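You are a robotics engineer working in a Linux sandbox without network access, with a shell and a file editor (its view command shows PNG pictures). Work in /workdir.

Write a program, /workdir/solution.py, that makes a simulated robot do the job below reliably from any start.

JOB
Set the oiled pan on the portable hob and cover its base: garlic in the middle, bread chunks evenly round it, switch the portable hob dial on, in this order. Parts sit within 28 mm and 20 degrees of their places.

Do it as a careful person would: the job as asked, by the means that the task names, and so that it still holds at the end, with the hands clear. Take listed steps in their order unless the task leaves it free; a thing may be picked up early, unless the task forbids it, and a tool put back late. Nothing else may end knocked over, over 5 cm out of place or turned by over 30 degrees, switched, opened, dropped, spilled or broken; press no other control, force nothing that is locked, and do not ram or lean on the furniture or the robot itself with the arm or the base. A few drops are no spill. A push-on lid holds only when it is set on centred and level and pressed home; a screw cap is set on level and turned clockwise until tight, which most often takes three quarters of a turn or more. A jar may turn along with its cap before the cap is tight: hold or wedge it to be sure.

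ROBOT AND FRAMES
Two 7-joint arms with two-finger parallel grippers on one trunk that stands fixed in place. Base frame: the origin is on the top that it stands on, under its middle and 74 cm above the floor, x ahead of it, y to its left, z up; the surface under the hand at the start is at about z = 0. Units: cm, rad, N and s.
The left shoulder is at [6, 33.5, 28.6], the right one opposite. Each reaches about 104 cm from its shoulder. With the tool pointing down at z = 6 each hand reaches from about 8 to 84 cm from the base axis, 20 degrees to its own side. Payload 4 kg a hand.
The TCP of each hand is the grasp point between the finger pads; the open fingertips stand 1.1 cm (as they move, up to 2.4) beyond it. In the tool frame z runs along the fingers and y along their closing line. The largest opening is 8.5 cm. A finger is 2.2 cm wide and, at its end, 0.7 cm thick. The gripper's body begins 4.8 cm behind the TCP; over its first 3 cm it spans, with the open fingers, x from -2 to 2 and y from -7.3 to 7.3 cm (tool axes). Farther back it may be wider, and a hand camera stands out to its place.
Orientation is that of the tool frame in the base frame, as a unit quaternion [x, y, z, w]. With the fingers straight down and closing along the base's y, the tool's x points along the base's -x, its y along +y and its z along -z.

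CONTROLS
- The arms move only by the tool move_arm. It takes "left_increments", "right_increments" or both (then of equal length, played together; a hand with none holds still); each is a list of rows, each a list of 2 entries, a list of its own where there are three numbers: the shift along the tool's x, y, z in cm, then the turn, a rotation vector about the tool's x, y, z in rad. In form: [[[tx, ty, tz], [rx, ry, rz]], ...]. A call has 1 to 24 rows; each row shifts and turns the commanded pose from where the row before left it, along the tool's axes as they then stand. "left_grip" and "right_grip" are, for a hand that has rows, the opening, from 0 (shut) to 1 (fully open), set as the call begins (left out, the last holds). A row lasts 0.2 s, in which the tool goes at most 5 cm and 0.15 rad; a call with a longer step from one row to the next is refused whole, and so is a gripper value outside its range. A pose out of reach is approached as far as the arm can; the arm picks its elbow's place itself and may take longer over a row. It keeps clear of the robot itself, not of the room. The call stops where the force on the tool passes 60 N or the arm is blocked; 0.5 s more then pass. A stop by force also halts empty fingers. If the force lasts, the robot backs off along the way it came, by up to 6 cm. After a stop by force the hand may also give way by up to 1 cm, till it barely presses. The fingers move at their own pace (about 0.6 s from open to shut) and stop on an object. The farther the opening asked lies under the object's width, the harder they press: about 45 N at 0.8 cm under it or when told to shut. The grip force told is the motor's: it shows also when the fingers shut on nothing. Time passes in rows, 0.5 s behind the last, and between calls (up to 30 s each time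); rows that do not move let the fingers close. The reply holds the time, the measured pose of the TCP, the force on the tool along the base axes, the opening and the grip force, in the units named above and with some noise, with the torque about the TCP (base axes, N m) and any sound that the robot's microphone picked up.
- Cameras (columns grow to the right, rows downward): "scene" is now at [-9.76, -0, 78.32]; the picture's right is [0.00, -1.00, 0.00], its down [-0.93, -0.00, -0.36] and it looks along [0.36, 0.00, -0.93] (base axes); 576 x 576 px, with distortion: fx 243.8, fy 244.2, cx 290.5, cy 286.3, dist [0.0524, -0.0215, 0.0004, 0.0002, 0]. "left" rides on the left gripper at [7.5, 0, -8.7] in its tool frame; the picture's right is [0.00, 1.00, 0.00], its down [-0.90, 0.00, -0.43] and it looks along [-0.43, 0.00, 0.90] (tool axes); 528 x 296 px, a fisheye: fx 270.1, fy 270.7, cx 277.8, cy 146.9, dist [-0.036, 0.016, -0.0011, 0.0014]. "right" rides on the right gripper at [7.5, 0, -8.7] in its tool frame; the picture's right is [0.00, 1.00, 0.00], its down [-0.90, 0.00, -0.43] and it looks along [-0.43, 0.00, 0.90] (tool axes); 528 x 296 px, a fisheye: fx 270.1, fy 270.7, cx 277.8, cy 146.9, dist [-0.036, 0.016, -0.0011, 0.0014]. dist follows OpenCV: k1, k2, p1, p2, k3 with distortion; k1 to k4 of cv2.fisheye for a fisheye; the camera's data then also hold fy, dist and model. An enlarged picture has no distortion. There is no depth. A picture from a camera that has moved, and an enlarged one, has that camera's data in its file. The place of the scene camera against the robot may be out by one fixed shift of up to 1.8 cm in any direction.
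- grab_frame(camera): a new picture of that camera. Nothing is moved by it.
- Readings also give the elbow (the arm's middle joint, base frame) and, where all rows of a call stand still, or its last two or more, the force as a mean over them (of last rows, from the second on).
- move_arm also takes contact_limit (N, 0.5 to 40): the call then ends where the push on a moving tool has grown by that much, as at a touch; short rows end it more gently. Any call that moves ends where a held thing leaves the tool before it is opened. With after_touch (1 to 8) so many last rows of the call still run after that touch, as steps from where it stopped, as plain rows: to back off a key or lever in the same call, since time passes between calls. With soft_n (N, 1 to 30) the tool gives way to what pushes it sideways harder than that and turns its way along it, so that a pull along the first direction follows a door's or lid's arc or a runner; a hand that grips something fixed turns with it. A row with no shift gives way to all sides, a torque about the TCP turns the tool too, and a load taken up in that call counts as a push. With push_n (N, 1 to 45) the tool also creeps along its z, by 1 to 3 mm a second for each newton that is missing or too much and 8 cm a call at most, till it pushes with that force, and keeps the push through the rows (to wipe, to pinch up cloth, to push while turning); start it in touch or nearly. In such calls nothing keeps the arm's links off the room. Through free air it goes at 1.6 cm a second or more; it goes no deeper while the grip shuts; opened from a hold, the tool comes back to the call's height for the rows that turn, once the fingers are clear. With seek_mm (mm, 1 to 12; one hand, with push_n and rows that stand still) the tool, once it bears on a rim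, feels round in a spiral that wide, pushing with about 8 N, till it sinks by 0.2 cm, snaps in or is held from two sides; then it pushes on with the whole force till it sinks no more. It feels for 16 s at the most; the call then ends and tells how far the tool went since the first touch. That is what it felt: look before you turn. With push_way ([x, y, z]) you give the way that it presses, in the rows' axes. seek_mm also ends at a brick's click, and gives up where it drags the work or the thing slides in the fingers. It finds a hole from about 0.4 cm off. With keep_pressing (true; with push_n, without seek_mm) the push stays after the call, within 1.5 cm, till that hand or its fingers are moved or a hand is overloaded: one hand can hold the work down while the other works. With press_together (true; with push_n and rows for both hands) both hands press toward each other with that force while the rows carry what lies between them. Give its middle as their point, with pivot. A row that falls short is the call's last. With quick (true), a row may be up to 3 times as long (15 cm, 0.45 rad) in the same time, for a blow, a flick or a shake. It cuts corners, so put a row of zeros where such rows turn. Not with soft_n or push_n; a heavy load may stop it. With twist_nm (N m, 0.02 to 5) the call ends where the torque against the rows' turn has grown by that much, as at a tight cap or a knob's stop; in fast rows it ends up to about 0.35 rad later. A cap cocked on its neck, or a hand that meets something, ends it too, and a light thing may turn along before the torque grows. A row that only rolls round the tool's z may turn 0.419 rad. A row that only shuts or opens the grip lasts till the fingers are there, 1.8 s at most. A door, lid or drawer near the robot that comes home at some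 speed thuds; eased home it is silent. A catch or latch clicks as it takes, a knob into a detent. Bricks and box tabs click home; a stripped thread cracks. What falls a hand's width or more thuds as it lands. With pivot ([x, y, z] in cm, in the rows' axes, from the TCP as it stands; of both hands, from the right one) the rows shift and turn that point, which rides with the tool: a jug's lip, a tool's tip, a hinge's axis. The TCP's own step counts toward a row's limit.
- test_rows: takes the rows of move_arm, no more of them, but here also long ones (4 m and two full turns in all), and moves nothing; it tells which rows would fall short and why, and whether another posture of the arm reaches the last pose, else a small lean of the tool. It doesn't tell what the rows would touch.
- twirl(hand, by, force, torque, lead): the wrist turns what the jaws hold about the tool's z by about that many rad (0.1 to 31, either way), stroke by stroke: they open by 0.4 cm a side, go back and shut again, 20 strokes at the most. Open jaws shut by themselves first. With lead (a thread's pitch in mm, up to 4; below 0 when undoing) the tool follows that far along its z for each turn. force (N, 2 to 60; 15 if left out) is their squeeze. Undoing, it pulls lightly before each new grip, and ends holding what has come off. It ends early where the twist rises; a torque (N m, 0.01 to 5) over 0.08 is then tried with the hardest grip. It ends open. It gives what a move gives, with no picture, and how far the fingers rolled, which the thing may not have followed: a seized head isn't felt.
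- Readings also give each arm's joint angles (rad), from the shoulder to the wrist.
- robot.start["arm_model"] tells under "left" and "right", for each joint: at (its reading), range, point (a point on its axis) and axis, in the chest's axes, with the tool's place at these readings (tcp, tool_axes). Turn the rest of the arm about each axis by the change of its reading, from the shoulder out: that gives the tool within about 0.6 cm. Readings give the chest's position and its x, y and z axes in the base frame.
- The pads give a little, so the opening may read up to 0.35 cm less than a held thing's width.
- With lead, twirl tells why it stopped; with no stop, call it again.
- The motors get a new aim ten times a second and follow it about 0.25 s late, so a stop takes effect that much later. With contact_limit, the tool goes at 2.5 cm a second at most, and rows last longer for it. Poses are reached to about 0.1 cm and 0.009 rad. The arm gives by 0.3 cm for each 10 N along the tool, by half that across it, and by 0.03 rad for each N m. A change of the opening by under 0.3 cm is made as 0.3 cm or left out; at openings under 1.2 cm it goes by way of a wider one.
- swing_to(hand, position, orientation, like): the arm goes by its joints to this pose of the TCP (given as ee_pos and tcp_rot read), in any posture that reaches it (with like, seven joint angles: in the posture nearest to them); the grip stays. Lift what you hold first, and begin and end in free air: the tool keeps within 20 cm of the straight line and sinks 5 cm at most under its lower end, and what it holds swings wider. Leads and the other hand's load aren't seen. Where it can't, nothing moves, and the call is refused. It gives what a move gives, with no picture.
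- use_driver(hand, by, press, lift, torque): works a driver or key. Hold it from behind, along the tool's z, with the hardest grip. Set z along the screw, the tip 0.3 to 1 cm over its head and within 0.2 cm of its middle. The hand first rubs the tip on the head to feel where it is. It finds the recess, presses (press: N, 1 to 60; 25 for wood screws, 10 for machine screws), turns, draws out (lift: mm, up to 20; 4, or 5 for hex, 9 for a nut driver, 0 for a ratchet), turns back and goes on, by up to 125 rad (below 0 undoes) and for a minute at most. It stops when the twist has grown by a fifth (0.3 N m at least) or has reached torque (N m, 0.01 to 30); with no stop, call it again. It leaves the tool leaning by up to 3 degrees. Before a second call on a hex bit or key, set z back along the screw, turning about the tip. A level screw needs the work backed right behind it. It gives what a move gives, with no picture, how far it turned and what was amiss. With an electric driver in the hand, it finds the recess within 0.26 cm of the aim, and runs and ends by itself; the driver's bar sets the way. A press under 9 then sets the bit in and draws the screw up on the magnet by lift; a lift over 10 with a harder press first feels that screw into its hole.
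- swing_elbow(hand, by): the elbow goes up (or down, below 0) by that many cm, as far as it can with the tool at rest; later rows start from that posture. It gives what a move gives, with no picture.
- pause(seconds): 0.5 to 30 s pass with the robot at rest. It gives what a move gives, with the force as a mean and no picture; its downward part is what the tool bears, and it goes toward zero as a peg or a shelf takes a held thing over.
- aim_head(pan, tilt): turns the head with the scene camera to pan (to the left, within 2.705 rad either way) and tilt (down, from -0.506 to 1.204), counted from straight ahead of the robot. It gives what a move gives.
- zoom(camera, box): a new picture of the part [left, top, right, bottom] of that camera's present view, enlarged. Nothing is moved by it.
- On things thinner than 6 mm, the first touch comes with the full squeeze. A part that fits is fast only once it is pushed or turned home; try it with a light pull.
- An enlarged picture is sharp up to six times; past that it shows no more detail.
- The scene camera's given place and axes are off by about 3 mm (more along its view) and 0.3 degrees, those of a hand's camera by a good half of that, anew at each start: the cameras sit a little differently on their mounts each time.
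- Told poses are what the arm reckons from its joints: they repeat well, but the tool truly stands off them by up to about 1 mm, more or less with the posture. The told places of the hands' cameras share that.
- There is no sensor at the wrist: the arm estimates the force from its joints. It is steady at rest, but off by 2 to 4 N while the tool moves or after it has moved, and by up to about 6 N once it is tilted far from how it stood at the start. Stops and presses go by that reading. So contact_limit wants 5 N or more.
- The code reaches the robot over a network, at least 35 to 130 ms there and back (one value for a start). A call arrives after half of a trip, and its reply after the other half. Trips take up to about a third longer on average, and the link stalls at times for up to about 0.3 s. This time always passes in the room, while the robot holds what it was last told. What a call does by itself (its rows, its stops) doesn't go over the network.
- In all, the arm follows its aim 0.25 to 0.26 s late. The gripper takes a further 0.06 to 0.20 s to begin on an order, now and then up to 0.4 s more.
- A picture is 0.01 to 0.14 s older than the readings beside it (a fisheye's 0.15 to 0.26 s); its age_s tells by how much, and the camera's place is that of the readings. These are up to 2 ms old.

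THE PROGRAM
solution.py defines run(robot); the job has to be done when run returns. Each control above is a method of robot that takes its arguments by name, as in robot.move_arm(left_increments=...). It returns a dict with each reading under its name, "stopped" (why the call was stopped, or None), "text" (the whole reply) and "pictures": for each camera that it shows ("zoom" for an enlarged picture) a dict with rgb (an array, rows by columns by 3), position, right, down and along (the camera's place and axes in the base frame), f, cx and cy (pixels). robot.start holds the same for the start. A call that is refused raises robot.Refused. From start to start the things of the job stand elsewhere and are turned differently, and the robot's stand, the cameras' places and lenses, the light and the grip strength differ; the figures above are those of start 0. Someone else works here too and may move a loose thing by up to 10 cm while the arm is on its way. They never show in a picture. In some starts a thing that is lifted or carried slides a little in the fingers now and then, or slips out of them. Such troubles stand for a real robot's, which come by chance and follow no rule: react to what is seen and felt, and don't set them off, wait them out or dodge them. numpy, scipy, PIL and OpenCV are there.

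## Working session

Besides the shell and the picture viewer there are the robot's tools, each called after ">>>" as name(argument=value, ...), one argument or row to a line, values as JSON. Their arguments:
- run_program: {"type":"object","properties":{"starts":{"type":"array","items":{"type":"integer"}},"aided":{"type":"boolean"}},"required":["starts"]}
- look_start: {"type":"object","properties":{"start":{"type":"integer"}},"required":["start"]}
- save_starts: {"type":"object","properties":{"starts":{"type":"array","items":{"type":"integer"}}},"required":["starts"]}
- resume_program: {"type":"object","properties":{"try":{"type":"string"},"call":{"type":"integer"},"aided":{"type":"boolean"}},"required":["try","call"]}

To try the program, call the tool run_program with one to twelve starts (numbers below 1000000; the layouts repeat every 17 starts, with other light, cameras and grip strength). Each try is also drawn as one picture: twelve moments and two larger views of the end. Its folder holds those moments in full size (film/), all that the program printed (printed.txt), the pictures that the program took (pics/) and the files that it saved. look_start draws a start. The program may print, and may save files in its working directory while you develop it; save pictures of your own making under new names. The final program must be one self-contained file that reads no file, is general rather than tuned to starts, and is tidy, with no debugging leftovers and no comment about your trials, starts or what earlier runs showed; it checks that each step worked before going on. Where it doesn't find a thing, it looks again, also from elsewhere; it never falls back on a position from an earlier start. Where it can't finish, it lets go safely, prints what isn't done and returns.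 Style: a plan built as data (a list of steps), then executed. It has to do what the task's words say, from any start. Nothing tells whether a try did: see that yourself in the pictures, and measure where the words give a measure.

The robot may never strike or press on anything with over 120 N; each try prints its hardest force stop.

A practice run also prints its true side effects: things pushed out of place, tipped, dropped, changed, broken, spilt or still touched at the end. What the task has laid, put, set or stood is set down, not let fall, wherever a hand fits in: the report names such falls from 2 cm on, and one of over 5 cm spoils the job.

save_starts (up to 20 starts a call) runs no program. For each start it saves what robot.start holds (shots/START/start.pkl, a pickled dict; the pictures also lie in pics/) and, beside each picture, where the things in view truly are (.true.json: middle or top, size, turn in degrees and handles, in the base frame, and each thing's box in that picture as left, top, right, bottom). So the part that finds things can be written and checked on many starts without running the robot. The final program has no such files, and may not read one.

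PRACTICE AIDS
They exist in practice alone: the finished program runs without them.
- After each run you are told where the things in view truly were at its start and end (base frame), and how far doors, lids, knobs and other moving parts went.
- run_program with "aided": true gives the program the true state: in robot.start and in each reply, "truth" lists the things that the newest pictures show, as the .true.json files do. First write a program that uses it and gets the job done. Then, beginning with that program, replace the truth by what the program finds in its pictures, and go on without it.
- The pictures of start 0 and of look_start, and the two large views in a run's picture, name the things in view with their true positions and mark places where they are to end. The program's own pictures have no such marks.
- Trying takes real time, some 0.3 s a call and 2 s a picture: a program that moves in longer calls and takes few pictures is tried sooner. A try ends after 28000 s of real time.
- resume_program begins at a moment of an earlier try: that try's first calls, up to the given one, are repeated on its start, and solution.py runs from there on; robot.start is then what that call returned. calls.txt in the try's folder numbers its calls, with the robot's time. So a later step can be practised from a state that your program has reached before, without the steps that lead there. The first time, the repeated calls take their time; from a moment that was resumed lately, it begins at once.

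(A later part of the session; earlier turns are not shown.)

```bash
cd /workdir && cat dev/p0_sizes.py dev/build.sh dev/log.py dev/resume.py; tail -90 runs/045_start1013/calls.txt | awk '{printf "%s:%s:%s  ", $1,$2,$4}'
```

```text
# ------------------------------------------------------------------ the things' sizes (cm), and the leaflet's picture

HOB_TOP, RING_RADIUS = 5.2, 9.2
HOB_CORNERS = (-17.95, -13.45, -HOB_TOP), (12.95, 13.45, 0)
DIAL, DIAL_RADIUS = np.array([-15, -6.5, 2.1]), 1.6
DIAL_ON = np.radians(-45)
PAN_FLOOR, OIL_RADIUS, RIM_RADIUS, RIM_HEIGHT, WALL_LEAN = 0.5, 8.7, 10.65, 4.5, 0.33
HANDLE, HANDLE_RADIUS = np.array([[12.5, 0, 3.9], [23.6, 0, 5.4]]), 1.1
BOARD_TOP, BOARD_HALF = 1.6, 12
LEAFLET_HALF, LEAFLET_LENGTH, LEAFLET_LEAN = 21, 30, 0.47

HANDLE_HEADING, GARLIC_HEADING = np.radians(120), np.radians(-90)
BREAD_PLACES = [(5.55, turn) for turn in (0, 90, 180, 270)] + [(6.3, turn) for turn in (45, 135, 225, 315)]
cd /workdir/dev; cat head.py p0_sizes.py p3_shapes.py p1_geom.py p2_arm.py p4_fit.py p5_scene.py p6_parts.py p7_room.py p8_job.py $(for x in "$@"; do echo $x.py; done) > ../solution.py; python -m py_compile ../solution.py && wc -l ../solution.py


# ---- development logging
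import pickle as _pk, time as _tm, traceback as _tb
_run=run; _N=[0]; _S={}
import builtins as _bi
def _say(*a): _bi.print(f"[{_S.get('t',0):.0f}]",*a,file=open('log.txt','a'))
def print(*a):
    _say('!!',*a)
    if a[0]!='oil': _bi.print(str(a[0])[:90])
def _f(F): return f"{F[:3,3].round(2).tolist()} y{np.degrees(yaw_of(F)):.0f} t{np.degrees(tilt_of(F)):.0f}"
def _true(name,P):
    T=[t for t in _S.get('truth',[]) if t['name']==name]
    if not T: return ''
    t=min(T,key=lambda t:length(P-t['centre'])); return f" TRUE {t['centre']} y{t.get('yaw')} t{t.get('tilt')}"
class _Spy:
    def __init__(s,r):
        s.r=r; s.start=dict(r.start); s.Refused=r.Refused
        if s.start.get('time',0)>1:
            s.start.update(r.pause(seconds=.5)); s.start['pictures']={a:r.grab_frame(camera=a)['pictures'][a] for a in('left','right')}
            if 'arm_model' not in s.start: s.start['arm_model']=_pk.load(open('/workdir/shots/7/start.pkl','rb'))['arm_model']
    def __getattr__(s,n):
        def call(**k):
            o=getattr(s.r,n)(**k); _S['t']=o.get('time',_S.get('t',0)); _S['n']=_S.get('n',0)+1
            if o.get('truth'): _S['truth']=o['truth']
            if o.get('stopped'): _say('STOP',o['stopped'][11:].split(';')[0][:70]); _S['stops']=_S.get('stops',0)+1
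            if n in('zoom','grab_frame'):
                _N[0]+=1; p=dict(list(o['pictures'].values())[0]); c=_S.get('cook'); a=getattr(c,k['camera'])
                p['rgb']=cv2.imencode('.png',p['rgb'])[1] if _S.get('keep',1) else None
                p.update(truth=o.get('truth'),who=[f.name for f in _tb.extract_stack()][-6:-1],tool=a.pose,opening=a.opening,shift=a.lens_shift.copy(),white=c.white.get(a),t=_S['t'],
                         held=c.load and (c.load.part.kind.name,c.load.grip),hob=c.room.hob,pan=c.room.pan)
                _pk.dump(p,open(f'p{_N[0]:03d}.pkl','wb'))
            if n in('swing_to',): _say(n,k['hand'])
            for a in('left','right'):
                q=o.get(a+'_joint angles')
                if q and _S['t']>25 and (a+'_increments' in k or k.get('hand')==a) and (q[5]<.3 or abs(q[2])>1.3) and q!=_S.get('lq'): _S['lq']=q; _say('posture',a,n,q)
            return o
        return call
def _wrap(cls,name,after):
    f=getattr(cls,name)
    def g(self,*a,**k):
        t=_tm.process_time(); r=f(self,*a,**k); m=after(self,r,*a); d=_tm.process_time()-t
        if m: _say(name,m,f'({d:.0f}s)' if d>4 else '')
        return r
    setattr(cls,name,g)
_q0=quality
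def quality(s,f): _S['q']=q=_q0(s,f); return q
_i0=Cook.__init__
def _init(s,r): _i0(s,r); _S['cook']=s
Cook.__init__=_init
_wrap(Cook,'examine',lambda c,r,p:f"{_f(p.frame)} q{_S['q']:.2f} p{_N[0]}"+_true(p.kind.name,p.frame[:3,3]))
_wrap(Cook,'glance',lambda c,r,p:f"{r} {_f(p.frame)} q{_S['q']:.2f} p{_N[0]}"+_true(p.kind.name,p.frame[:3,3]))
_wrap(Cook,'pick',lambda c,r,m:f"cost {m.cost:.1f} w{m.width:.2f} gap {m.gap} slant {np.degrees(np.pi-tilt_of(c.right.pose)):.0f} {' '.join(_S['g'][-2:])}{'' if m.lifted else ' DRAG'} goal {_f(m.goal)} call {_S['n']}")
def _held(c,r):
    F=c.right.pose@inv(c.load.grip)
    return f"{r} F{c.right.reading('grasp_force')} {_f(F)}"+_true(c.load.part.kind.name,F[:3,3])
_wrap(Cook,'holds',_held)
_e0=Cook.examine
def _ex(c,p):
    try: _e0(c,p)
    except Trouble: _say('examine FAILED',_f(p.frame),f"q{_S['q']:.2f} p{_N[0]}"+_true(p.kind.name,p.frame[:3,3])); raise
Cook.examine=_ex
_wrap(Cook,'measure_pan',lambda c,r,*a:r and _f(c.room.pan)+_true('oiled pan',c.room.pan[:3,3]) or 'NONE')
_wrap(Cook,'look_at_dial',lambda c,r,*a:_f(r)+f" shift {c.right.lens_shift.round(2)}"+_true('portable hob dial',r[:3,3]))
_wrap(Cook,'lower_pan',lambda c,r,*a:_f(c.room.pan))
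_s0=Cook.survey
def _sv(c):
    t=_tm.process_time(); _s0(c); r=c.room
    _say('survey',f'({_tm.process_time()-t:.0f}s) shift',c.right.lens_shift.round(2),'hob',_f(r.hob),'board',r.board is not None and _f(r.board),'leaflet',r.leaflet is not None and _f(r.leaflet),f"call {_S['n']}")
    print('   ',' | '.join(p.kind.name[0]+str(p.frame[:3,3].round(1).tolist())+f"y{np.degrees(yaw_of(p.frame)):.0f}"+(f" t{np.degrees(tilt_of(p.frame)):.0f}" if tilt_of(p.frame)>.05 else '') for p in r.parts))
Cook.survey=_sv
PLAN=[(s[0],getattr(Cook,s[1].__name__) if s[1].__name__ in('survey',) else s[1],*s[2:]) for s in PLAN]
_wrap(Arm,'grip',lambda a,r,o:_S.setdefault('g',[]).append(f'{o:.2f}>{a.opening}/{a.reading("grasp_force")}') or 0)
def print(*a):
    _say('!!',*a)
    e=_sys.exc_info()[1]
    if e is not None and not isinstance(e,Trouble): _say('EXC',_tb.format_exc()[-900:])
    if a[0].strip(): _bi.print(str(a[0])[:70])
import sys as _sys
def run(robot):
    t=_tm.time()
    try: _run(_Spy(robot))
    finally: _say('END real',round(_tm.time()-t),'cpu',round(_tm.process_time()),'pics',_N[0],'calls',_S['n'])


# ---- development: go on from a moment at which the pan is on the hob (dev/resume.txt names a logged picture of that try)
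def _known(c):
    d=_pk.load(open(open('/workdir/dev/resume.txt').read().strip(),'rb')); c.room.hob=d['hob']; c.right.lens_shift=d['shift']; c.white[c.right]=d['white']; c.room.note_pan(d['pan']); c.room.left_edge=max(c.room.left_edge,60)
PLAN[1]=('known',_known)
_last=int(open('/workdir/dev/resume_last.txt').read())
PLAN=PLAN[:_last]
408:814.2:move_arm  409:816.3:move_arm  410:817.2:move_arm  411:818.4:move_arm  412:819.8:move_arm  413:820.6:move_arm  414:821.4:move_arm  415:822.7:move_arm  416:824.3:move_arm  417:825.5:move_arm  418:826.9:move_arm  419:827.6:move_arm  420:828.4:move_arm  421:830.6:move_arm  422:836.0:move_arm  423:837.4:move_arm  424:838.7:swing_elbow  425:839.5:move_arm  426:840.3:move_arm  427:841.5:move_arm  428:844.0:move_arm  429:845.4:move_arm  430:847.8:move_arm  431:851.0:move_arm  432:851.1:zoom  433:854.7:move_arm  434:855.6:swing_elbow  435:855.7:zoom  436:860.2:move_arm  437:865.4:move_arm  438:865.5:zoom  439:866.9:move_arm  440:869.0:move_arm  441:870.6:move_arm  442:871.4:move_arm  443:872.2:move_arm  444:873.6:move_arm  445:874.9:move_arm  446:875.7:move_arm  447:876.5:move_arm  448:878.5:move_arm  449:882.5:move_arm  450:883.3:move_arm  451:884.0:move_arm  452:885.2:move_arm  453:887.8:move_arm  454:889.2:move_arm  455:891.5:move_arm  456:891.6:zoom  457:893.3:move_arm  458:896.1:move_arm  459:896.2:grab_frame  460:898.8:move_arm  461:898.8:grab_frame  462:901.2:move_arm  463:901.3:grab_frame  464:901.3:zoom  465:903.4:move_arm  466:903.4:grab_frame  467:903.5:zoom  468:905.9:move_arm  469:906.0:grab_frame  470:906.1:zoom  471:909.3:move_arm  472:912.1:swing_elbow  473:912.2:grab_frame  474:912.2:zoom  475:914.4:move_arm  476:914.5:grab_frame  477:914.6:zoom  478:917.6:move_arm  479:917.7:grab_frame  480:917.8:zoom  481:922.6:move_arm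  482:923.5:swing_elbow  483:923.5:zoom  484:925.4:move_arm  485:929.7:move_arm  486:931.7:swing_elbow  487:934.5:move_arm  488:935.9:move_arm  489:936.9:move_arm  490:944.0:move_arm  491:945.9:move_arm  492:947.9:move_arm  493:949.5:move_arm  494:951.5:move_arm  495:951.6:zoom  496:956.4:move_arm  497:957.8:move_arm  
```

```bash
cd /workdir && ls runs/045_start1013/pics | wc -l && ls runs/045_start1013/pics | grep png | tail -40 | tr '\n' ' '; echo; grep -n "zoom\|grab" runs/045_start1013/calls.txt | wc -l; cat dev/mont.py; ls runs/045_start1013/film; cat dev/p6_parts.py
```

```text
230
410_zoom.png 416_right.png 418_right.png 420_right.png 421_zoom.png 423_right.png 424_zoom.png 426_right.png 427_zoom.png 429_right.png 430_zoom.png 433_right.png 434_zoom.png 436_right.png 437_zoom.png 439_zoom.png 443_zoom.png 445_zoom.png 447_zoom.png 452_zoom.png 479_zoom.png 482_zoom.png 485_zoom.png 504_zoom.png 507_right.png 509_right.png 511_right.png 512_zoom.png 514_right.png 515_zoom.png 517_right.png 518_zoom.png 521_right.png 522_zoom.png 524_right.png 525_zoom.png 528_right.png 529_zoom.png 532_zoom.png 544_zoom.png 
112
import sys,glob,cv2,numpy as np
def mont(files,cols,size,out='dev/v.png',label=True):
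    ims=[]
    for f in files:
        im=cv2.imread(f) if isinstance(f,str) else f
        h,w=im.shape[:2]; im=cv2.resize(im,(size,int(size*h/w)),interpolation=cv2.INTER_AREA if w>size else cv2.INTER_CUBIC)
        if label and isinstance(f,str): cv2.putText(im,f.split('/')[-1][:-4],(3,14),0,0.45,(255,0,255),1)
        ims.append(im)
    H=max(i.shape[0] for i in ims)
    ims=[np.pad(i,((0,H-i.shape[0]),(0,0),(0,0))) for i in ims]
    while len(ims)%cols: ims.append(ims[0]*0)
    cv2.imwrite(out,np.vstack([np.hstack(ims[i:i+cols]) for i in range(0,len(ims),cols)]))
if __name__=='__main__':
    mont(sys.argv[3:],int(sys.argv[1]),int(sys.argv[2]))
00_0s.png
01_29s.png
02_99s.png
03_128s.png
04_164s.png
05_234s.png
06_290s.png
07_406s.png
08_510s.png
09_632s.png
10_871s.png
11_958s.png


# ------------------------------------------------------------------ the two kinds of part

FINEST_PIXEL = 0.05
PART_GIVE, PUSH_RUN_UP = 0.25, 1.2


@dataclass
class Grips:
    """Tool poses in a part's frame, each with the part's width between the pads and with its drawback."""
    poses: np.ndarray
    widths: np.ndarray
    costs: np.ndarray

    def where(self, chosen):
        return Grips(self.poses[chosen], self.widths[chosen], self.costs[chosen])


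def tips_from_above(point, count, low, high):
    """Poses of the fingertips, turned and leaning at random, and shifted from a point within bounds."""
    random = np.random.default_rng(0)
    leans = Rotation.from_rotvec(random.normal(0, 0.35, (count, 3)) * [1, 1, 0]).as_matrix()
    turned = pose(np.tile(point, (count, 1)), leans) @ downward((0, 0, 0), random.uniform(-np.pi, np.pi, count))
    return turned @ pose(random.uniform(low, high, (count, 3)))


class Kind:
    """A kind of part: its hull, the turns at which it commonly rests, and the grips that hold it."""
    rests = [np.eye(4)]

    def __init__(self, corners):
        hull, random = ConvexHull(corners), np.random.default_rng(0)
        self.corners, self.planes = corners, hull.equations
        self.stand, self.radius = -corners[:, 2].min(), length(corners).max()
        shares = random.dirichlet([0.5] * 3, 700 // len(hull.simplices))
        self.skin = np.vstack([corners, *(shares @ corners[hull.simplices])])
        shallow = [(grip, width, cost + 1.5) for grip, width, cost in self.grips_on(np.maximum(corners, [-9, -9, -0.5]))
                   if grip[2, 2] < -0.7 and self.stand > 1]
        self.firm = Grips(*map(np.array, zip(*self.grips_on(corners), *shallow)))

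    def grips_on(self, corners):
        """Grips whose pads meet opposite corners of a hull, across it rather than from tip to tip."""
        for yaw, roll in product(turns(24), np.radians(np.arange(-75, 91, 15))):
            axes = spin(2, yaw) @ spin(0, roll)
            local = corners @ axes[:3, :3]
            weights = np.exp(np.outer([-1, 1], local[:, 1]) / 0.12)
            touches = weights @ local / weights.sum(1, keepdims=True)
            touches[:, 1] = local[:, 1].min(), local[:, 1].max()
            width, middle = np.ptp(local[:, 1]), touches.mean(0)
            skew = length(np.diff(touches[:, ::2], axis=0)[0]) / width
            if skew > self.most_skew or width > self.widest:
                continue
            for pitch, depth, aside in product(turns(24), (0.35, 0.6, 0.9, 1.3), (-0.45, 0, 0.45)):
                grip = axes @ pose(middle) @ spin(1, pitch) @ pose((aside, 0, depth - fingertip(width - 0.3)))
                yield grip, width, 4 * skew + 0.4 * length(middle) + 1.2 * max(0.9 - depth, 0) + 0.6 * abs(aside)

    def pinches(self, frame):
        """Grips from above on a part as it lies, found by trial: where it is hemmed in, a corner may have to do."""
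        tips = inv(frame) @ tips_from_above(frame[:3, 3], 24000, (-1, 0, -0.5), (1, 0, 1.3))
        middles, widths, costs = np.hstack([self.between_pads(batch) for batch in np.split(tips, 24)])
        grips = tips @ pose(np.stack([0 * widths, middles, -fingertip(np.maximum(widths - 0.3, 0))], -1))
        return Grips(grips, widths, costs).where(costs < 3.5)

    def between_pads(self, tips):
        """For fingertips at many poses: the middle and width of what the pads would hold, and how slippery that is."""
        local = carry(inv(tips), self.skin)
        outside = np.maximum(abs(local[..., 0]) - PAD_HALF_WIDTH, local[..., 2])
        outer, under, inner = (np.array([np.where(outside < margin, side * local[..., 1], -9) for side in (-1, 1)])
                               for margin in (0.25, 0, -0.35))
        weights = np.exp(under / 0.12)
        touches = np.einsum("snp,npk->snk", weights / weights.sum(-1, keepdims=True), local[..., ::2])
        (left, right), taper = outer.max(-1), (outer.max(-1) - inner.max(-1)).max(0) / 0.6
        skew = length(touches[0] - touches[1]) / np.maximum(left + right, 1)
        off_centre = length(touches.mean(0) - inv(tips)[:, [0, 2], 3])
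        return np.array([(right - left) / 2, left + right, 4 * skew + 4 * taper + 0.5 * off_centre])

    def pushes(self, frame, tips, way):
        """Shut fingertips at many poses, moved along a way to just behind a part; a glancing touch is their drawback."""
        skin = carry(frame, self.skin)
        local, ahead = carry(inv(tips), skin), way @ tips[:, :3, :3]

        def meetings(margin):
            half = np.array([PAD_HALF_WIDTH, SHUT / 2 + PAD_THICKNESS, PAD_LENGTH]) - margin
            bounds = np.array([local + PAD_LENGTH * UP + side * half for side in (-1, 1)]) / ahead[:, None]
            enter, leave = bounds.min(0).max(-1), bounds.max(0).min(-1)
            return np.where(enter < leave, enter, 9 + 9 * margin)

        light, firm = meetings(0), meetings(0.25)
        weights = np.exp(-light / 0.15)
        touches = weights @ skin / weights.sum(1, keepdims=True) - frame[:3, 3]
        off_centre = abs(touches @ np.cross(way, UP)) + np.maximum(touches[:, 2], 0)
        costs = 4 * (firm.min(1) - light.min(1)) - 1 + 3 * off_centre
        tools = pose(np.outer(light.min(1) - PUSH_RUN_UP, way)) @ backed(tips, fingertip(SHUT))
        return Grips(inv(frame) @ tools, np.full(len(tools), SHUT), costs)

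    def solid(self, frame):
        planes = self.planes @ inv(frame)

        def distance(points):
            result = length(points - frame[:3, 3]) - self.radius
            close = result < 1.5
            result[close] = np.maximum(result[close], (points[close] @ planes[:, :3].T + planes[:, 3]).max(-1))
            return result + PART_GIVE
        return distance


class Chunk(Kind):
    """Bread is known by its crumb and crust, pixel by pixel."""
    name, steepest, convincing, clearly_better = "bread chunk", np.pi / 2, 0.65, 1.06
    most_skew, widest, squeeze = 0.42, 4.3, 0.7

    def __init__(self):
        super().__init__(CHUNK_HULL)

    def evidence(self, rgb, white, visible):
        """Glare and deep shade within the bread look like specks of background; they count for nothing."""
        other, crumb, crust, cut = np.moveaxis(bread_shares(rgb, white), -1, 0)
        other = cv2.morphologyEx(other, cv2.MORPH_OPEN, cv2.getStructuringElement(cv2.MORPH_ELLIPSE, (21, 21)))
        gains = other + crumb + crust + cut, crumb + cut / 2 - other, crust - crumb - cut / 2, (cut - crumb) / 2
        return [row_sums(gain * visible) for gain in gains]

    def agreement(self, evidence, project, pixel):
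        """How much of the picture each pose explains, and how much it could explain at best."""
        rim = outline(project(self.corners))
        most, total = (enclosed(sums, rim)[0] for sums in evidence[:2])
        for sums, face in zip(evidence[2:], (CHUNK_CRUST, CHUNK_CUT)):
            gain, area = enclosed(sums, project(face))
            total += gain * (area > 0)
        return total * pixel ** 2 / 14, most * pixel ** 2 / 14

    def likely_pixels(self, rgb, white, pixel):
        return peaks(blurred(1 - bread_shares(rgb, white)[..., 0], 1.0 / pixel), 1.4 / pixel, 0.35, 14)


class Clove(Kind):
    """Garlic is as pale as the table, so it is known by its outline and by the brown stain on its root."""
    rests = [np.eye(4), spin(1, 0.2) @ spin(0, 2.67), spin(1, -0.12) @ spin(0, -2.49)]
    name, steepest, convincing, clearly_better = "garlic clove", 0.6, 0.8, 1.22
    most_skew, widest, squeeze = 0.7, 2.6, 1.0

    def __init__(self):
        super().__init__(np.array([[x, y + wide * np.cos(turn), max(z + high * np.sin(turn), CLOVE_FLAT)]
                                   for x, y, z, wide, high in CLOVE_SECTIONS for turn in turns(12)]))

    def evidence(self, rgb, white, visible):
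        return (row_sums(visible), row_sums(unlike_garlic(rgb, white) * visible), edge_field(rgb) * visible[..., None],
                blurred(tones(rgb, white)[..., 0], 2))

    def agreement(self, evidence, project, pixel):
        """How much of the picture each pose explains, and how much it could explain at best."""
        rim = outline(project(self.corners))
        (seen, area), (unlike, _) = (enclosed(sums, rim) for sums in evidence[:2])
        root, middle = cv2.remap(evidence[3], project(CLOVE_ROOT_AND_MIDDLE).astype(np.float32), None, cv2.INTER_LINEAR).T
        stain = np.interp(root - middle, [0.03, 0.12, 0.3, 0.4], [0, 0.15, 0.15, 0])
        return edge_support(evidence[2], rim) + stain - unlike / area, seen / area

    def likely_pixels(self, rgb, white, pixel):
        field, half = edge_field(rgb), int(2 / pixel)
        best = np.zeros(rgb.shape[:2], np.float32)
        for yaw in turns(36):
            rim = outline(carry(spin(2, yaw), self.corners)[None, :, :2] * [1, -1] / pixel)[0]
            edges = np.roll(rim, -1, 0) - rim
            doubled = 2 * np.arctan2(edges[:, 1], edges[:, 0])
            kernel = np.zeros((2 * half + 1, 2 * half + 1, 2), np.float32)
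            np.add.at(kernel, tuple(np.rint(rim + edges / 2 + half).astype(int).T[::-1]),
                      heading(doubled)[:, :2] * length(edges)[:, None] / length(edges).sum())
            best = np.maximum(best, sum(cv2.filter2D(field[..., i], -1, kernel[..., i]) for i in range(2)))
        return peaks(best - blurred(unlike_garlic(rgb, white), 0.5 / pixel), 1.5 / pixel, 0.25, 3)


class Sight:
    """What one picture tells about the pose of a part near a point. Pixels on the covers tell nothing."""

    def __init__(self, kind, picture, white, near, covers=()):
        self.kind, self.picture = kind, picture.around(near, kind.radius + 2.5, FINEST_PIXEL)
        self.pixel = 1 / self.picture.scale_at(near)
        visible = np.ones(self.picture.rgb.shape[:2], np.uint8)
        for cover in covers:
            shown = cover[(cover - picture.eye) @ picture.axes[2] > 3]
            if len(shown) > 2:
                cv2.fillConvexPoly(visible, cv2.convexHull(self.picture.pixels(shown).astype(np.int32)), 0)
        self.evidence = kind.evidence(self.picture.rgb, white, visible.astype(np.float32))

    def agreement(self, frames):
        return self.kind.agreement(self.evidence, lambda points: self.picture.pixels(carry(frames, points)), self.pixel)


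def explained(sights, frames):
    return np.mean([sight.agreement(frames)[0] for sight in sights], axis=0)


def quality(sights, frame):
    """The share of what is in view of a part that looks as it should at this pose."""
    total, most = np.sum([sight.agreement(frame[None]) for sight in sights], axis=0)[:, 0]
    return total / max(most, 0.4 * len(sights))


def fit_part(kind, sights, near, levels):
    """The pose of a part near a point: at rest on one of the levels, unless another pose is clearly better."""
    def best_of(seeds, keep, spread):
        seeds = seeds[np.argsort(-explained(sights, seeds))[:keep]]
        tried, scores = polished(lambda frames: explained(sights, frames), seeds, spread)
        return tried[scores.argmax()], scores.max()

    random, count = np.random.default_rng(0), 3000
    places = near + random.normal(0, 0.35, (count, 3))
    angles = random.uniform(-1, 1, (count, 3)) * (np.pi, kind.steepest, np.pi)
    level = raised(upright(places * [1, 1, 0], angles[:, 0]), kind.stand + random.choice(levels, count))
    fits = [best_of(level @ rest, 6, [0.2, 0.2, 0.05, 0, 0, 0.15]) for rest in kind.rests]
    resting, resting_score = max(fits, key=lambda fit: fit[1])
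    tumbled = pose(places, Rotation.from_euler("ZYX", angles).as_matrix())
    free, free_score = best_of(np.array([resting, *tumbled]), 17, [0.22] * 6)
    return free if free_score > resting_score * kind.clearly_better and tilt_of(free) > 0.12 else resting


def refit_part(sights, frame, spread):
    """A known pose, corrected by no more than the pictures call for."""
    def score(frames):
        shift, turn = length(frames[:, :3, 3] - frame[:3, 3]), 3 - np.einsum("nij,ij->n", frames[:, :3, :3], frame[:3, :3])
        return explained(sights, frames) - 0.03 * shift - 0.08 * np.sqrt(np.abs(turn))

    tried, scores = polished(score, np.array([frame] * 6), spread)
    return tried[scores.argmax()]
```

```bash
cd /workdir && rm -f dev/v.png; R=runs/045_start1013/pics; ls $R | grep png | tail -52 | head -14 | tr '\n' ' '; python dev/mont.py 5 260 $(ls $R/*_zoom.png | tail -32 | head -8) $R/{439,443,445,447,452,479,482,485,504,512,515,518}_zoom.png; ls dev/v.png
```

```text
329_zoom.png 356_zoom.png 358_zoom.png 360_zoom.png 362_zoom.png 366_zoom.png 383_zoom.png 386_zoom.png 389_zoom.png 392_zoom.png 396_zoom.png 409_zoom.png 410_zoom.png 416_right.png dev/v.png
```

View /workdir/dev/v.png

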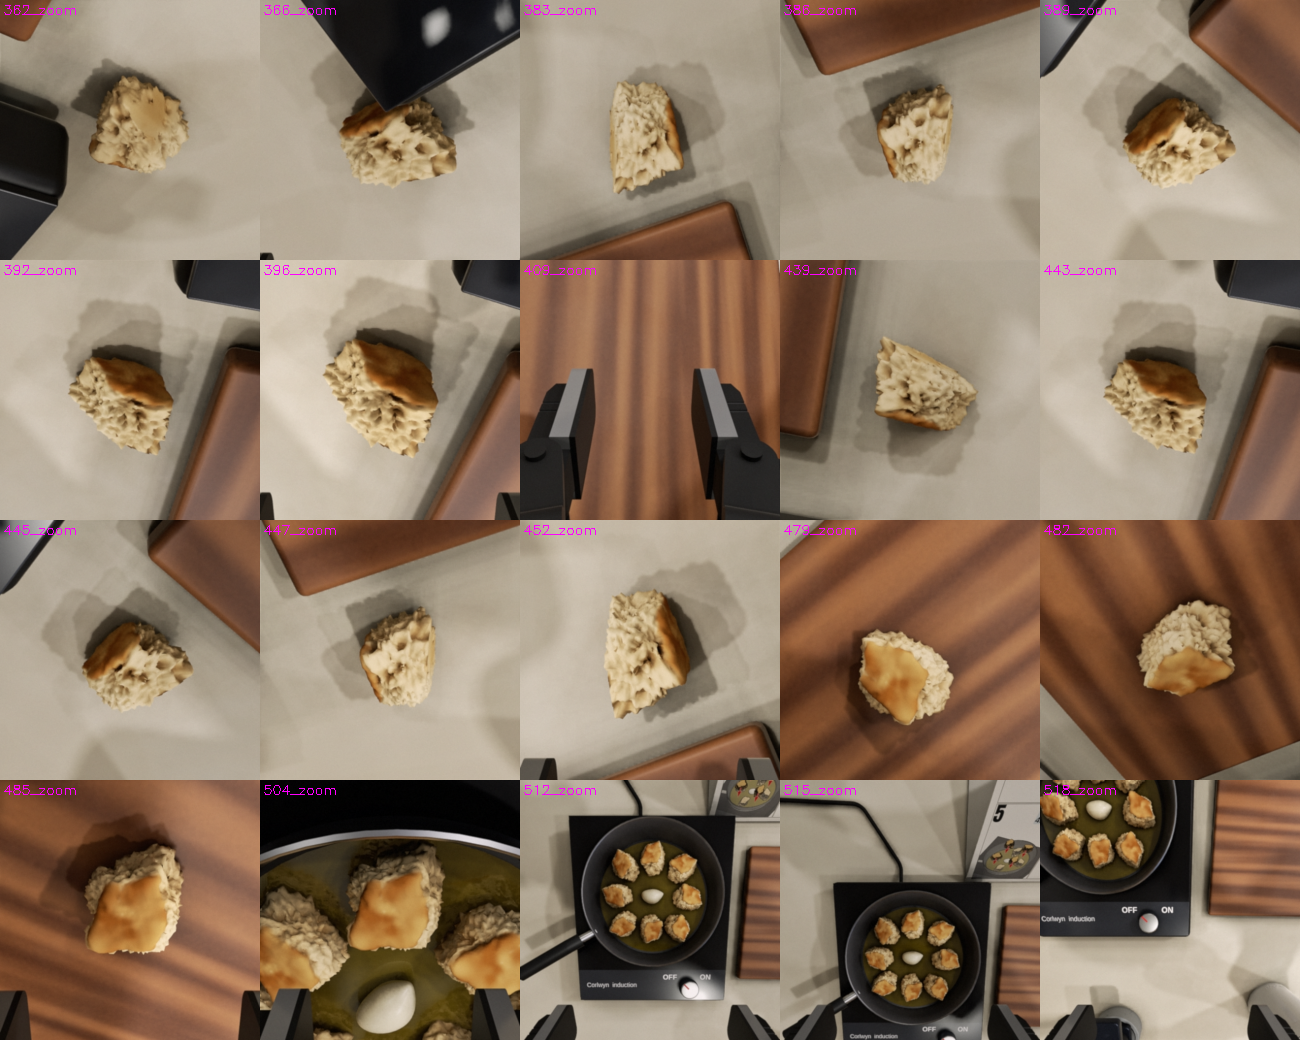

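```bash
cd /workdir && sh dev/build.sh log && cat dev/lib2.py
```

```text
1853 ../solution.py
import pickle,glob,sys,os
src=''.join(open(f'/workdir/dev/{n}.py').read() for n in 'head p0_sizes p3_shapes p1_geom p2_arm p4_fit p5_scene p6_parts p7_room p8_job'.split())
exec(src)
sys.path.insert(0,'/workdir/dev')
from mont import mont
def show(ims,cols,size,out='/workdir/dev/v.png'):
    mont([np.ascontiguousarray(i[...,::-1]) if i.ndim==3 else np.dstack([i]*3) for i in ims],cols,size,out)
def lp(f):
    d=pickle.load(open(f,'rb'))
    if d['rgb'].ndim<3: d['rgb']=cv2.imdecode(d['rgb'],1)
    p=Picture(d); p.d=d
    if 'shift' in d: p.eye=p.eye+d['tool'][:3,:3]@d['shift']
    return p
def P(run,n): return lp(glob.glob(f'/workdir/runs/{run}*')[0]+f'/p{n:03d}.pkl')
def fr(F): return f"{F[:3,3].round(2).tolist()} y{np.degrees(yaw_of(F)):.0f} t{np.degrees(tilt_of(F)):.0f}"
```

>>> run_program(
  starts=[1013,1012],
  aided=true,
)

```text
start 1013: the program ran to its end; ended at 920 s after 501 calls; force stops 0; side effects: none; picture: runs/046_start1013/film.png
truly, at the start (base frame, cm): oiled pan middle [45.1, 36.1, 3.3], turned 161.0 degrees; garlic clove middle [28.1, -39.7, 2.5], turned -85.0 degrees; bread chunk middle [21.4, -42.8, 1.5], turned 12.0 degrees; bread chunk middle [32.4, -47.7, 1.5], turned -125.0 degrees; bread chunk middle [36.8, -23.0, 3.1], turned -7.0 degrees; bread chunk middle [33.7, -31.3, 3.1], turned 127.0 degrees; bread chunk middle [36.1, -38.3, 3.1], turned -5.0 degrees; bread chunk middle [46.6, -16.6, 1.5], turned 166.0 degrees; bread chunk middle [44.1, -30.6, 3.1], turned 89.0 degrees; bread chunk middle [28.6, -18.9, 3.1], turned -148.0 degrees; portable hob dial middle [23.8, -8.1, 6.3], turned to 0.0 degrees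 (shut 0.0, open 90.0); leaflet middle [62.4, -32.4, 13.3], turned -90.0 degrees; bread board middle [36.3, -30.6, 0.8], turned -91.0 degrees
truly, at the end (base frame, cm): oiled pan middle [35.9, 3.7, 8.5], turned -150.0 degrees; garlic clove middle [39.5, -1.6, 6.6], turned -89.0 degrees; bread chunk middle [34.5, -1.6, 7.2], turned -178.0 degrees; bread chunk middle [45.1, -1.9, 7.2], turned 0.0 degrees; bread chunk middle [35.0, 2.9, 7.2], turned 136.0 degrees; bread chunk middle [39.2, -7.3, 7.2], turned -89.0 degrees; bread chunk middle [39.5, 3.8, 7.2], turned 92.0 degrees; bread chunk middle [43.7, -6.2, 7.2], turned -46.0 degrees; bread chunk middle [43.9, 2.5, 7.2], turned 45.0 degrees; bread chunk middle [34.5, -5.9, 7.2], turned -135.0 degrees; portable hob dial middle [23.8, -8.1, 6.3], turned to 89.9 degrees (shut 0.0, open 90.0); bread board middle [36.3, -30.6, 0.8], turned -91.0 degrees
truly, parts that move: portable hob dial turns from 0 (shut) to 90 (open) degrees: 0 at the start, 0 to 89.9 on the way, 89.9 at the end
lay a bread chunk in place 1: the bread chunk has slipped
lay a bread chunk in place 2: the fingers found no bread chunk
Done: the pan is on the hob with its base covered, and the hob is on.

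start 1012: the program ran to its end; ended at 2477 s after 1146 calls; force stops 0; side effects: none; picture: runs/046_start1012/film.png
truly, at the start (base frame, cm): oiled pan middle [32.4, 30.7, 3.3], turned 64.0 degrees; garlic clove middle [49.2, -31.1, 0.9], turned -118.0 degrees; bread chunk middle [35.2, -27.7, 3.1], turned 90.0 degrees; bread chunk middle [21.9, -8.6, 1.5], turned -80.0 degrees; bread chunk middle [36.5, -12.6, 3.1], turned -8.0 degrees; bread chunk middle [23.0, -33.8, 1.5], turned -26.0 degrees; bread chunk middle [18.4, -22.5, 1.5], turned -40.0 degrees; bread chunk middle [27.8, -26.5, 3.1], turned 89.0 degrees; bread chunk middle [42.0, -37.1, 1.5], turned -65.0 degrees; bread chunk middle [42.8, -24.3, 3.1], turned -55.0 degrees; portable hob dial middle [23.8, 1.9, 6.3], turned to 0.0 degrees (shut 0.0, open 90.0); leaflet middle [62.4, -21.6, 13.3], turned -90.0 degrees; bread board middle [36.0, -20.2, 0.8], turned -92.0 degrees
truly, at the end (base frame, cm): oiled pan middle [35.7, 13.6, 8.5], turned -150.0 degrees; garlic clove middle [39.1, 8.1, 6.6], turned -91.0 degrees; bread chunk middle [33.7, 8.1, 7.2], turned -176.0 degrees; bread chunk middle [39.0, 2.4, 7.2], turned -93.0 degrees; bread chunk middle [43.6, 12.3, 7.2], turned 47.0 degrees; bread chunk middle [43.4, 3.5, 7.2], turned -44.0 degrees; bread chunk middle [34.2, 3.9, 7.2], turned -133.0 degrees; bread chunk middle [44.1, 8.0, 7.2], turned -1.0 degrees; bread chunk middle [39.1, 13.6, 7.2], turned 91.0 degrees; bread chunk middle [34.9, 12.5, 7.2], turned 138.0 degrees; portable hob dial middle [23.8, 1.9, 6.3], turned to 88.7 degrees (shut 0.0, open 90.0); bread board middle [36.0, -20.2, 0.8], turned -92.0 degrees
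truly, parts that move: portable hob dial turns from 0 (shut) to 90 (open) degrees: 0 at the start, 0 to 88.8 on the way, 88.7 at the end
lay a garlic clove in place 0: the right arm ended 13.4 cm and 0.16 ra
lay a garlic clove in place 0: a garlic clove is not where it was seen
lay a garlic clove in place 0: the garlic clove has slipped
lay a garlic clove in place 0: the fingers found no garlic clove
lay a garlic clove in place 0: the garlic clove has slipped
lay a garlic clove in place 0: the right arm ended 1.2 cm and 0.00 rad
lay a bread chunk in place 1: the right arm ended 6.9 cm and 0.02 rad 
Done: the pan is on the hob with its base covered, and the hob is on.
```

```bash
cd /workdir && wc -l solution.py dev/final_v1.py; grep -n "place 8" -B3 runs/046_start1013/log.txt | head; tail -22 runs/046_start1013/log.txt | cut -c1-230; echo; sed -n 325,460p runs/045_start1013/calls.txt | awk '{printf "%s:%s:%s ", $1,$2,substr($4,1,4)}'
```

```text
  1853 solution.py
  1770 dev/final_v1.py
  3623 total
[690] holds True F2.0 [40.97, -37.55, 8.18] y175 t0 TRUE [40.9, -37.3, 8.1] y173.0 t0 
[703] examine [41.02, -37.34, 3.09] y175 t0 q0.87 p89 TRUE [40.9, -37.3, 3.1] y173.0 t0 
[712] glance True [40.97, -37.3, 3.09] y171 t0 q0.93 p90 TRUE [40.9, -37.3, 3.1] y173.0 t0 
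[724] pick cost 2.9 w3.67 gap 0.7 slant 15 3.92>3.97/0.1 3.37>3.39/0.5 goal [34.7, -6.01, 7.2] y-135 t0 call 390 
[731] holds True F0.8 [34.58, -6.08, 12.32] y-135 t0 TRUE [34.4, -6.0, 12.3] y-135.0 t0 
[740] glance True [34.8, -5.76, 7.19] y-137 t0 q0.91 p91 TRUE [34.5, -5.9, 7.2] y-135.0 t0 
[756] examine [46.72, -16.59, 1.76] y163 t98 q0.78 p95 TRUE [46.6, -16.6, 1.5] y166.0 t101 
[780] glance True [46.59, -16.51, 1.76] y168 t98 q1.02 p96 TRUE [46.6, -16.6, 1.5] y166.0 t101 
[798] pick cost 7.9 w3.94 gap 0.7 slant 13 3.96>4.0/0.0 3.41>3.45/1.2 goal [41.0, -28.5, 4.09] y19 t40 call 428 
[808] holds True F1.7 [41.01, -28.54, 9.24] y19 t40 TRUE [41.0, -28.7, 9.1] y19.0 t42 
[821] examine [39.8, -27.18, 3.07] y25 t0 q0.92 p98 TRUE [39.8, -27.3, 3.1] y25.0 t0 
[831] glance True [39.71, -27.22, 3.07] y26 t0 q0.90 p99 TRUE [39.8, -27.3, 3.1] y25.0 t0 
[844] pick cost 3.7 w3.67 gap 0.7 slant 15 3.99>3.97/0.0 3.44>3.48/0.4 goal [43.79, -6.18, 7.2] y-45 t0 call 454 
[850] holds True F1.0 [43.85, -6.11, 12.14] y-45 t0 TRUE [43.7, -6.2, 12.1] y-46.0 t0 
[857] glance True [43.72, -6.03, 7.22] y-46 t0 q0.98 p100 TRUE [43.7, -6.2, 7.2] y-46.0 t0 
[866] measure_pan [39.33, -1.73, 5.2] y120 t0 TRUE [35.9, 3.7, 8.5] y-150.0 t0 
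[882] survey (2s) shift [-0.08  0.02 -0.02] hob [38.85, -1.49, 5.2] y0 t0 board [36.5, -30.15, 1.6] y0 t0 leaflet [52.8, -30.5, 0.0] y0 t27 call 486
[882] !!     g[39.5, -1.5, 6.6]y-88 | b[43.7, -6.0, 7.2]y-46 | b[45.1, -1.8, 7.2]y0 | b[39.5, 3.7, 7.2]y94 | b[34.8, -5.8, 7.2]y-137 | b[43.9, 2.6, 7.2]y41 | b[35.1, 2.8, 7.2]y137 | b[39.3, -7.2, 7.2]y-92 | b[34.6, -1.6, 7.3]y177
[886] look_at_dial [23.85, -8.02, 7.3] y42 t0 shift [-0.08  0.02 -0.02] TRUE [23.8, -8.1, 6.3] yNone tNone 
[915] look_at_dial [23.91, -8.2, 7.3] y-42 t0 shift [-0.08  0.02 -0.02] TRUE [23.8, -8.1, 6.3] yNone tNone 
[920] !! Done: the pan is on the hob with its base covered, and the hob is on.
[920] END real 808 cpu 127 pics 116 calls 501

325:672.3:move 326:673.9:move 327:675.1:move 328:676.5:move 329:677.2:move 330:678.0:move 331:679.4:move 332:680.8:move 333:681.5:move 334:682.3:move 335:685.9:move 336:687.3:move 337:689.6:move 338:693.7:move 339:694.5:swin 340:694.6:zoom 341:700.0:move 342:701.2:move 343:701.3:zoom 344:704.7:move 345:704.8:zoom 346:707.6:move 347:708.5:swin 348:708.5:zoom 349:719.5:move 350:721.1:move 351:722.6:swin 352:722.6:zoom 353:724.1:move 354:726.3:move 355:727.9:move 356:729.0:move 357:730.4:move 358:731.2:move 359:732.0:move 360:734.2:move 361:739.5:move 362:741.5:move 363:743.3:swin 364:743.4:zoom 365:743.5:zoom 366:744.9:move 367:746.3:move 368:748.2:move 369:750.0:move 370:753.8:move 371:753.9:grab 372:756.5:move 373:756.5:grab 374:758.8:move 375:758.9:grab 376:759.0:zoom 377:761.0:move 378:761.1:grab 379:761.1:zoom 380:763.5:move 381:763.6:grab 382:763.7:zoom 383:766.9:move 384:767.0:grab 385:767.1:zoom 386:769.3:move 387:770.6:swin 388:770.7:grab 389:770.8:zoom 390:773.8:move 391:773.9:grab 392:773.9:zoom 393:779.2:move 394:779.3:zoom 395:784.7:move 396:785.9:move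 397:786.0:zoom 398:789.4:move 399:789.4:zoom 400:792.3:move 401:792.3:zoom 402:803.0:move 403:808.4:move 404:809.4:move 405:810.5:swin 406:810.5:zoom 407:812.0:move 408:814.2:move 409:816.3:move 410:817.2:move 411:818.4:move 412:819.8:move 413:820.6:move 414:821.4:move 415:822.7:move 416:824.3:move 417:825.5:move 418:826.9:move 419:827.6:move 420:828.4:move 421:830.6:move 422:836.0:move 423:837.4:move 424:838.7:swin 425:839.5:move 426:840.3:move 427:841.5:move 428:844.0:move 429:845.4:move 430:847.8:move 431:851.0:move 432:851.1:zoom 433:854.7:move 434:855.6:swin 435:855.7:zoom 436:860.2:move 437:865.4:move 438:865.5:zoom 439:866.9:move 440:869.0:move 441:870.6:move 442:871.4:move 443:872.2:move 444:873.6:move 445:874.9:move 446:875.7:move 447:876.5:move 448:878.5:move 449:882.5:move 450:883.3:move 451:884.0:move 452:885.2:move 453:887.8:move 454:889.2:move 455:891.5:move 456:891.6:zoom 457:893.3:move 458:896.1:move 459:896.2:grab 460:898.8:move 
```

```bash
cd /workdir && R=runs/045_start1012; ls $R/pics | grep png | wc -l; grep -v move_arm $R/calls.txt | awk '$1>1000 && $1<1330 {printf "%s:%s:%s ", $1,$2,substr($4,1,4)}'; echo; ls $R/pics | grep png | sort -n | awk -F_ '$1>1080 && $1<1400' | tr '\n' ' '
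```

```text
637
1002:1808.2:swin 1003:1808.3:grab 1004:1808.4:zoom 1006:1811.6:grab 1007:1811.8:zoom 1009:1816.6:grab 1010:1816.7:zoom 1012:1819.3:grab 1013:1819.5:zoom 1015:1825.0:swin 1016:1825.1:grab 1017:1825.2:zoom 1019:1830.4:swin 1020:1830.6:grab 1021:1830.7:zoom 1023:1838.1:swin 1024:1838.2:grab 1025:1838.4:zoom 1027:1842.4:swin 1028:1842.5:grab 1029:1842.6:zoom 1031:1845.6:grab 1032:1845.8:zoom 1034:1852.2:grab 1036:1855.0:grab 1038:1857.4:grab 1039:1857.6:zoom 1041:1859.6:grab 1042:1859.7:zoom 1044:1862.7:grab 1045:1862.8:zoom 1047:1866.2:grab 1048:1866.4:zoom 1050:1868.8:grab 1051:1868.9:zoom 1053:1872.1:grab 1054:1872.3:zoom 1056:1877.1:grab 1057:1877.2:zoom 1059:1879.8:grab 1060:1880.0:zoom 1062:1886.0:swin 1063:1886.1:grab 1064:1886.2:zoom 1066:1890.9:swin 1067:1891.1:grab 1068:1891.2:zoom 1070:1898.3:swin 1071:1898.4:grab 1072:1898.6:zoom 1074:1903.6:swin 1075:1903.7:grab 1076:1903.9:zoom 1078:1906.9:grab 1079:1907.0:zoom 1081:1912.3:grab 1083:1915.1:grab 1085:1917.7:grab 1086:1917.9:zoom 1088:1919.8:grab 1089:1920.0:zoom 1091:1923.0:grab 1092:1923.2:zoom 1094:1926.6:grab 1095:1926.8:zoom 1097:1931.5:swin 1098:1931.6:grab 1099:1931.8:zoom 1101:1935.0:grab 1102:1935.1:zoom 1104:1939.5:grab 1105:1939.7:zoom 1107:1942.3:grab 1108:1942.5:zoom 1110:1948.8:swin 1111:1949.0:grab 1112:1949.1:zoom 1114:1951.9:grab 1115:1952.0:zoom 1117:1958.7:swin 1118:1958.9:grab 1119:1959.0:zoom 1121:1963.4:swin 1122:1963.5:grab 1123:1963.7:zoom 1125:1966.7:grab 1126:1966.8:zoom 1128:1972.5:grab 1130:1976.1:swin 1131:1976.2:grab 1133:1978.7:grab 1134:1978.8:zoom 1136:1980.8:grab 1137:1981.0:zoom 1139:1984.0:grab 1140:1984.1:zoom 1142:1987.5:grab 1143:1987.6:zoom 1145:1990.0:grab 1146:1990.1:zoom 1148:1993.3:grab 1149:1993.4:zoom 1151:1997.8:grab 1152:1997.9:zoom 1154:2000.5:grab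 1155:2000.6:zoom 1157:2005.8:swin 1158:2005.9:grab 1159:2006.0:zoom 1161:2011.3:swin 1162:2011.5:grab 1163:2011.6:zoom 1165:2019.3:swin 1166:2019.4:grab 1167:2019.6:zoom 1169:2022.8:grab 1170:2022.9:zoom 1172:2025.9:grab 1173:2026.0:zoom 1175:2031.5:grab 1177:2034.3:grab 1179:2036.8:grab 1180:2036.9:zoom 1182:2038.9:grab 1183:2039.1:zoom 1185:2042.1:grab 1186:2042.2:zoom 1188:2045.6:grab 1189:2045.7:zoom 1191:2049.7:swin 1192:2049.8:grab 1193:2050.0:zoom 1195:2053.2:grab 1196:2053.3:zoom 1198:2057.6:grab 1199:2057.7:zoom 1201:2060.3:grab 1202:2060.4:zoom 1204:2065.7:swin 1205:2065.8:grab 1206:2065.9:zoom 1208:2071.3:swin 1209:2071.4:grab 1210:2071.5:zoom 1212:2078.2:swin 1213:2078.4:grab 1214:2078.5:zoom 1216:2083.6:swin 1217:2083.9:grab 1218:2084.1:zoom 1220:2087.0:grab 1221:2087.2:zoom 1223:2093.0:grab 1225:2095.8:grab 1227:2098.3:grab 1228:2098.4:zoom 1230:2100.4:grab 1231:2100.5:zoom 1233:2103.5:grab 1234:2103.7:zoom 1236:2107.0:grab 1237:2107.2:zoom 1239:2111.2:swin 1240:2111.4:grab 1241:2111.5:zoom 1243:2114.7:grab 1244:2114.8:zoom 1246:2119.5:grab 1247:2119.7:zoom 1249:2122.3:grab 1250:2122.4:zoom 1252:2128.2:swin 1253:2128.3:grab 1254:2128.5:zoom 1256:2133.1:swin 1257:2133.2:grab 1258:2133.4:zoom 1260:2139.9:swin 1261:2140.1:grab 1262:2140.2:zoom 1264:2145.3:swin 1265:2145.5:grab 1266:2145.6:zoom 1268:2148.6:grab 1269:2148.8:zoom 1271:2153.6:grab 1273:2156.4:grab 1275:2158.8:grab 1276:2158.9:zoom 1278:2160.9:grab 1279:2161.1:zoom 1281:2164.1:grab 1282:2164.2:zoom 1284:2167.6:grab 1285:2167.8:zoom 1287:2171.8:swin 1288:2171.9:grab 1289:2172.1:zoom 1291:2175.3:grab 1292:2175.4:zoom 1294:2179.7:grab 1295:2179.8:zoom 1297:2182.4:grab 1298:2182.5:zoom 1300:2188.1:swin 1301:2188.2:grab 1302:2188.3:zoom 1304:2193.2:swin 1305:2193.3:grab 1306:2193.4:zoom 1308:2200.3:swin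 1309:2200.4:grab 1310:2200.5:zoom 1312:2204.9:swin 1313:2205.0:grab 1314:2205.2:zoom 1316:2208.1:grab 1317:2208.3:zoom 1319:2214.2:grab 1321:2217.7:swin 1322:2217.9:grab 1324:2222.1:swin 1325:2222.2:grab 1326:2222.4:zoom 1328:2224.3:grab 1329:2224.4:zoom 
1081_right.png 1082_zoom.png 1085_right.png 1086_zoom.png 1089_right.png 1090_zoom.png 1092_right.png 1093_zoom.png 1096_right.png 1098_right.png 1100_right.png 1101_zoom.png 1103_right.png 1104_zoom.png 1106_right.png 1107_zoom.png 1109_right.png 1110_zoom.png 1112_right.png 1113_zoom.png 1115_right.png 1116_zoom.png 1118_right.png 1119_zoom.png 1121_right.png 1122_zoom.png 1125_right.png 1126_zoom.png 1129_right.png 1130_zoom.png 1133_right.png 1134_zoom.png 1137_right.png 1138_zoom.png 1140_right.png 1141_zoom.png 1143_right.png 1145_right.png 1147_right.png 1148_zoom.png 1150_right.png 1151_zoom.png 1153_right.png 1154_zoom.png 1156_right.png 1157_zoom.png 1160_right.png 1161_zoom.png 1163_right.png 1164_zoom.png 1166_right.png 1167_zoom.png 1169_right.png 1170_zoom.png 1173_right.png 1174_zoom.png 1177_right.png 1178_zoom.png 1181_right.png 1182_zoom.png 1185_right.png 1186_zoom.png 1188_right.png 1189_zoom.png 1191_right.png 1194_right.png 1196_right.png 1197_zoom.png 1199_right.png 1200_zoom.png 1202_right.png 1203_zoom.png 1205_right.png 1206_zoom.png 1208_right.png 1209_zoom.png 1211_right.png 1212_zoom.png 1214_right.png 1215_zoom.png 1217_right.png 1218_zoom.png 1221_right.png 1222_zoom.png 1225_right.png 1226_zoom.png 1229_right.png 1230_zoom.png 1232_right.png 1233_zoom.png 1235_right.png 1236_zoom.png 1238_right.png 1240_right.png 1242_right.png 1243_zoom.png 1245_right.png 1246_zoom.png 1248_right.png 1249_zoom.png 1251_right.png 1252_zoom.png 1255_right.png 1256_zoom.png 1258_right.png 1259_zoom.png 1262_right.png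 1263_zoom.png 1265_right.png 1266_zoom.png 1269_right.png 1270_zoom.png 1273_right.png 1274_zoom.png 1277_right.png 1278_zoom.png 1281_right.png 1282_zoom.png 1284_right.png 1285_zoom.png 1287_right.png 1289_right.png 1291_right.png 1292_zoom.png 1294_right.png 1295_zoom.png 1297_right.png 1298_zoom.png 1300_right.png 1301_zoom.png 1304_right.png 1305_zoom.png 1307_right.png 1308_zoom.png 1310_right.png 1311_zoom.png 1313_right.png 1314_zoom.png 1317_right.png 1318_zoom.png 1321_right.png 1322_zoom.png 1325_right.png 1326_zoom.png 1329_right.png 1330_zoom.png 1332_right.png 1333_zoom.png 1335_right.png 1337_right.png 1339_right.png 1340_zoom.png 1342_right.png 1343_zoom.png 1345_right.png 1346_zoom.png 1349_right.png 1350_zoom.png 1353_right.png 1354_zoom.png 1356_right.png 1357_zoom.png 1359_right.png 1360_zoom.png 1362_right.png 1363_zoom.png 1366_right.png 1367_zoom.png 1370_right.png 1371_zoom.png 1374_right.png 1375_zoom.png 1378_right.png 1379_zoom.png 1381_right.png 1382_zoom.png 1384_right.png 1387_right.png 1390_right.png 1391_zoom.png 1393_right.png 1394_zoom.png 1396_right.png 1397_zoom.png 1399_right.png 
```

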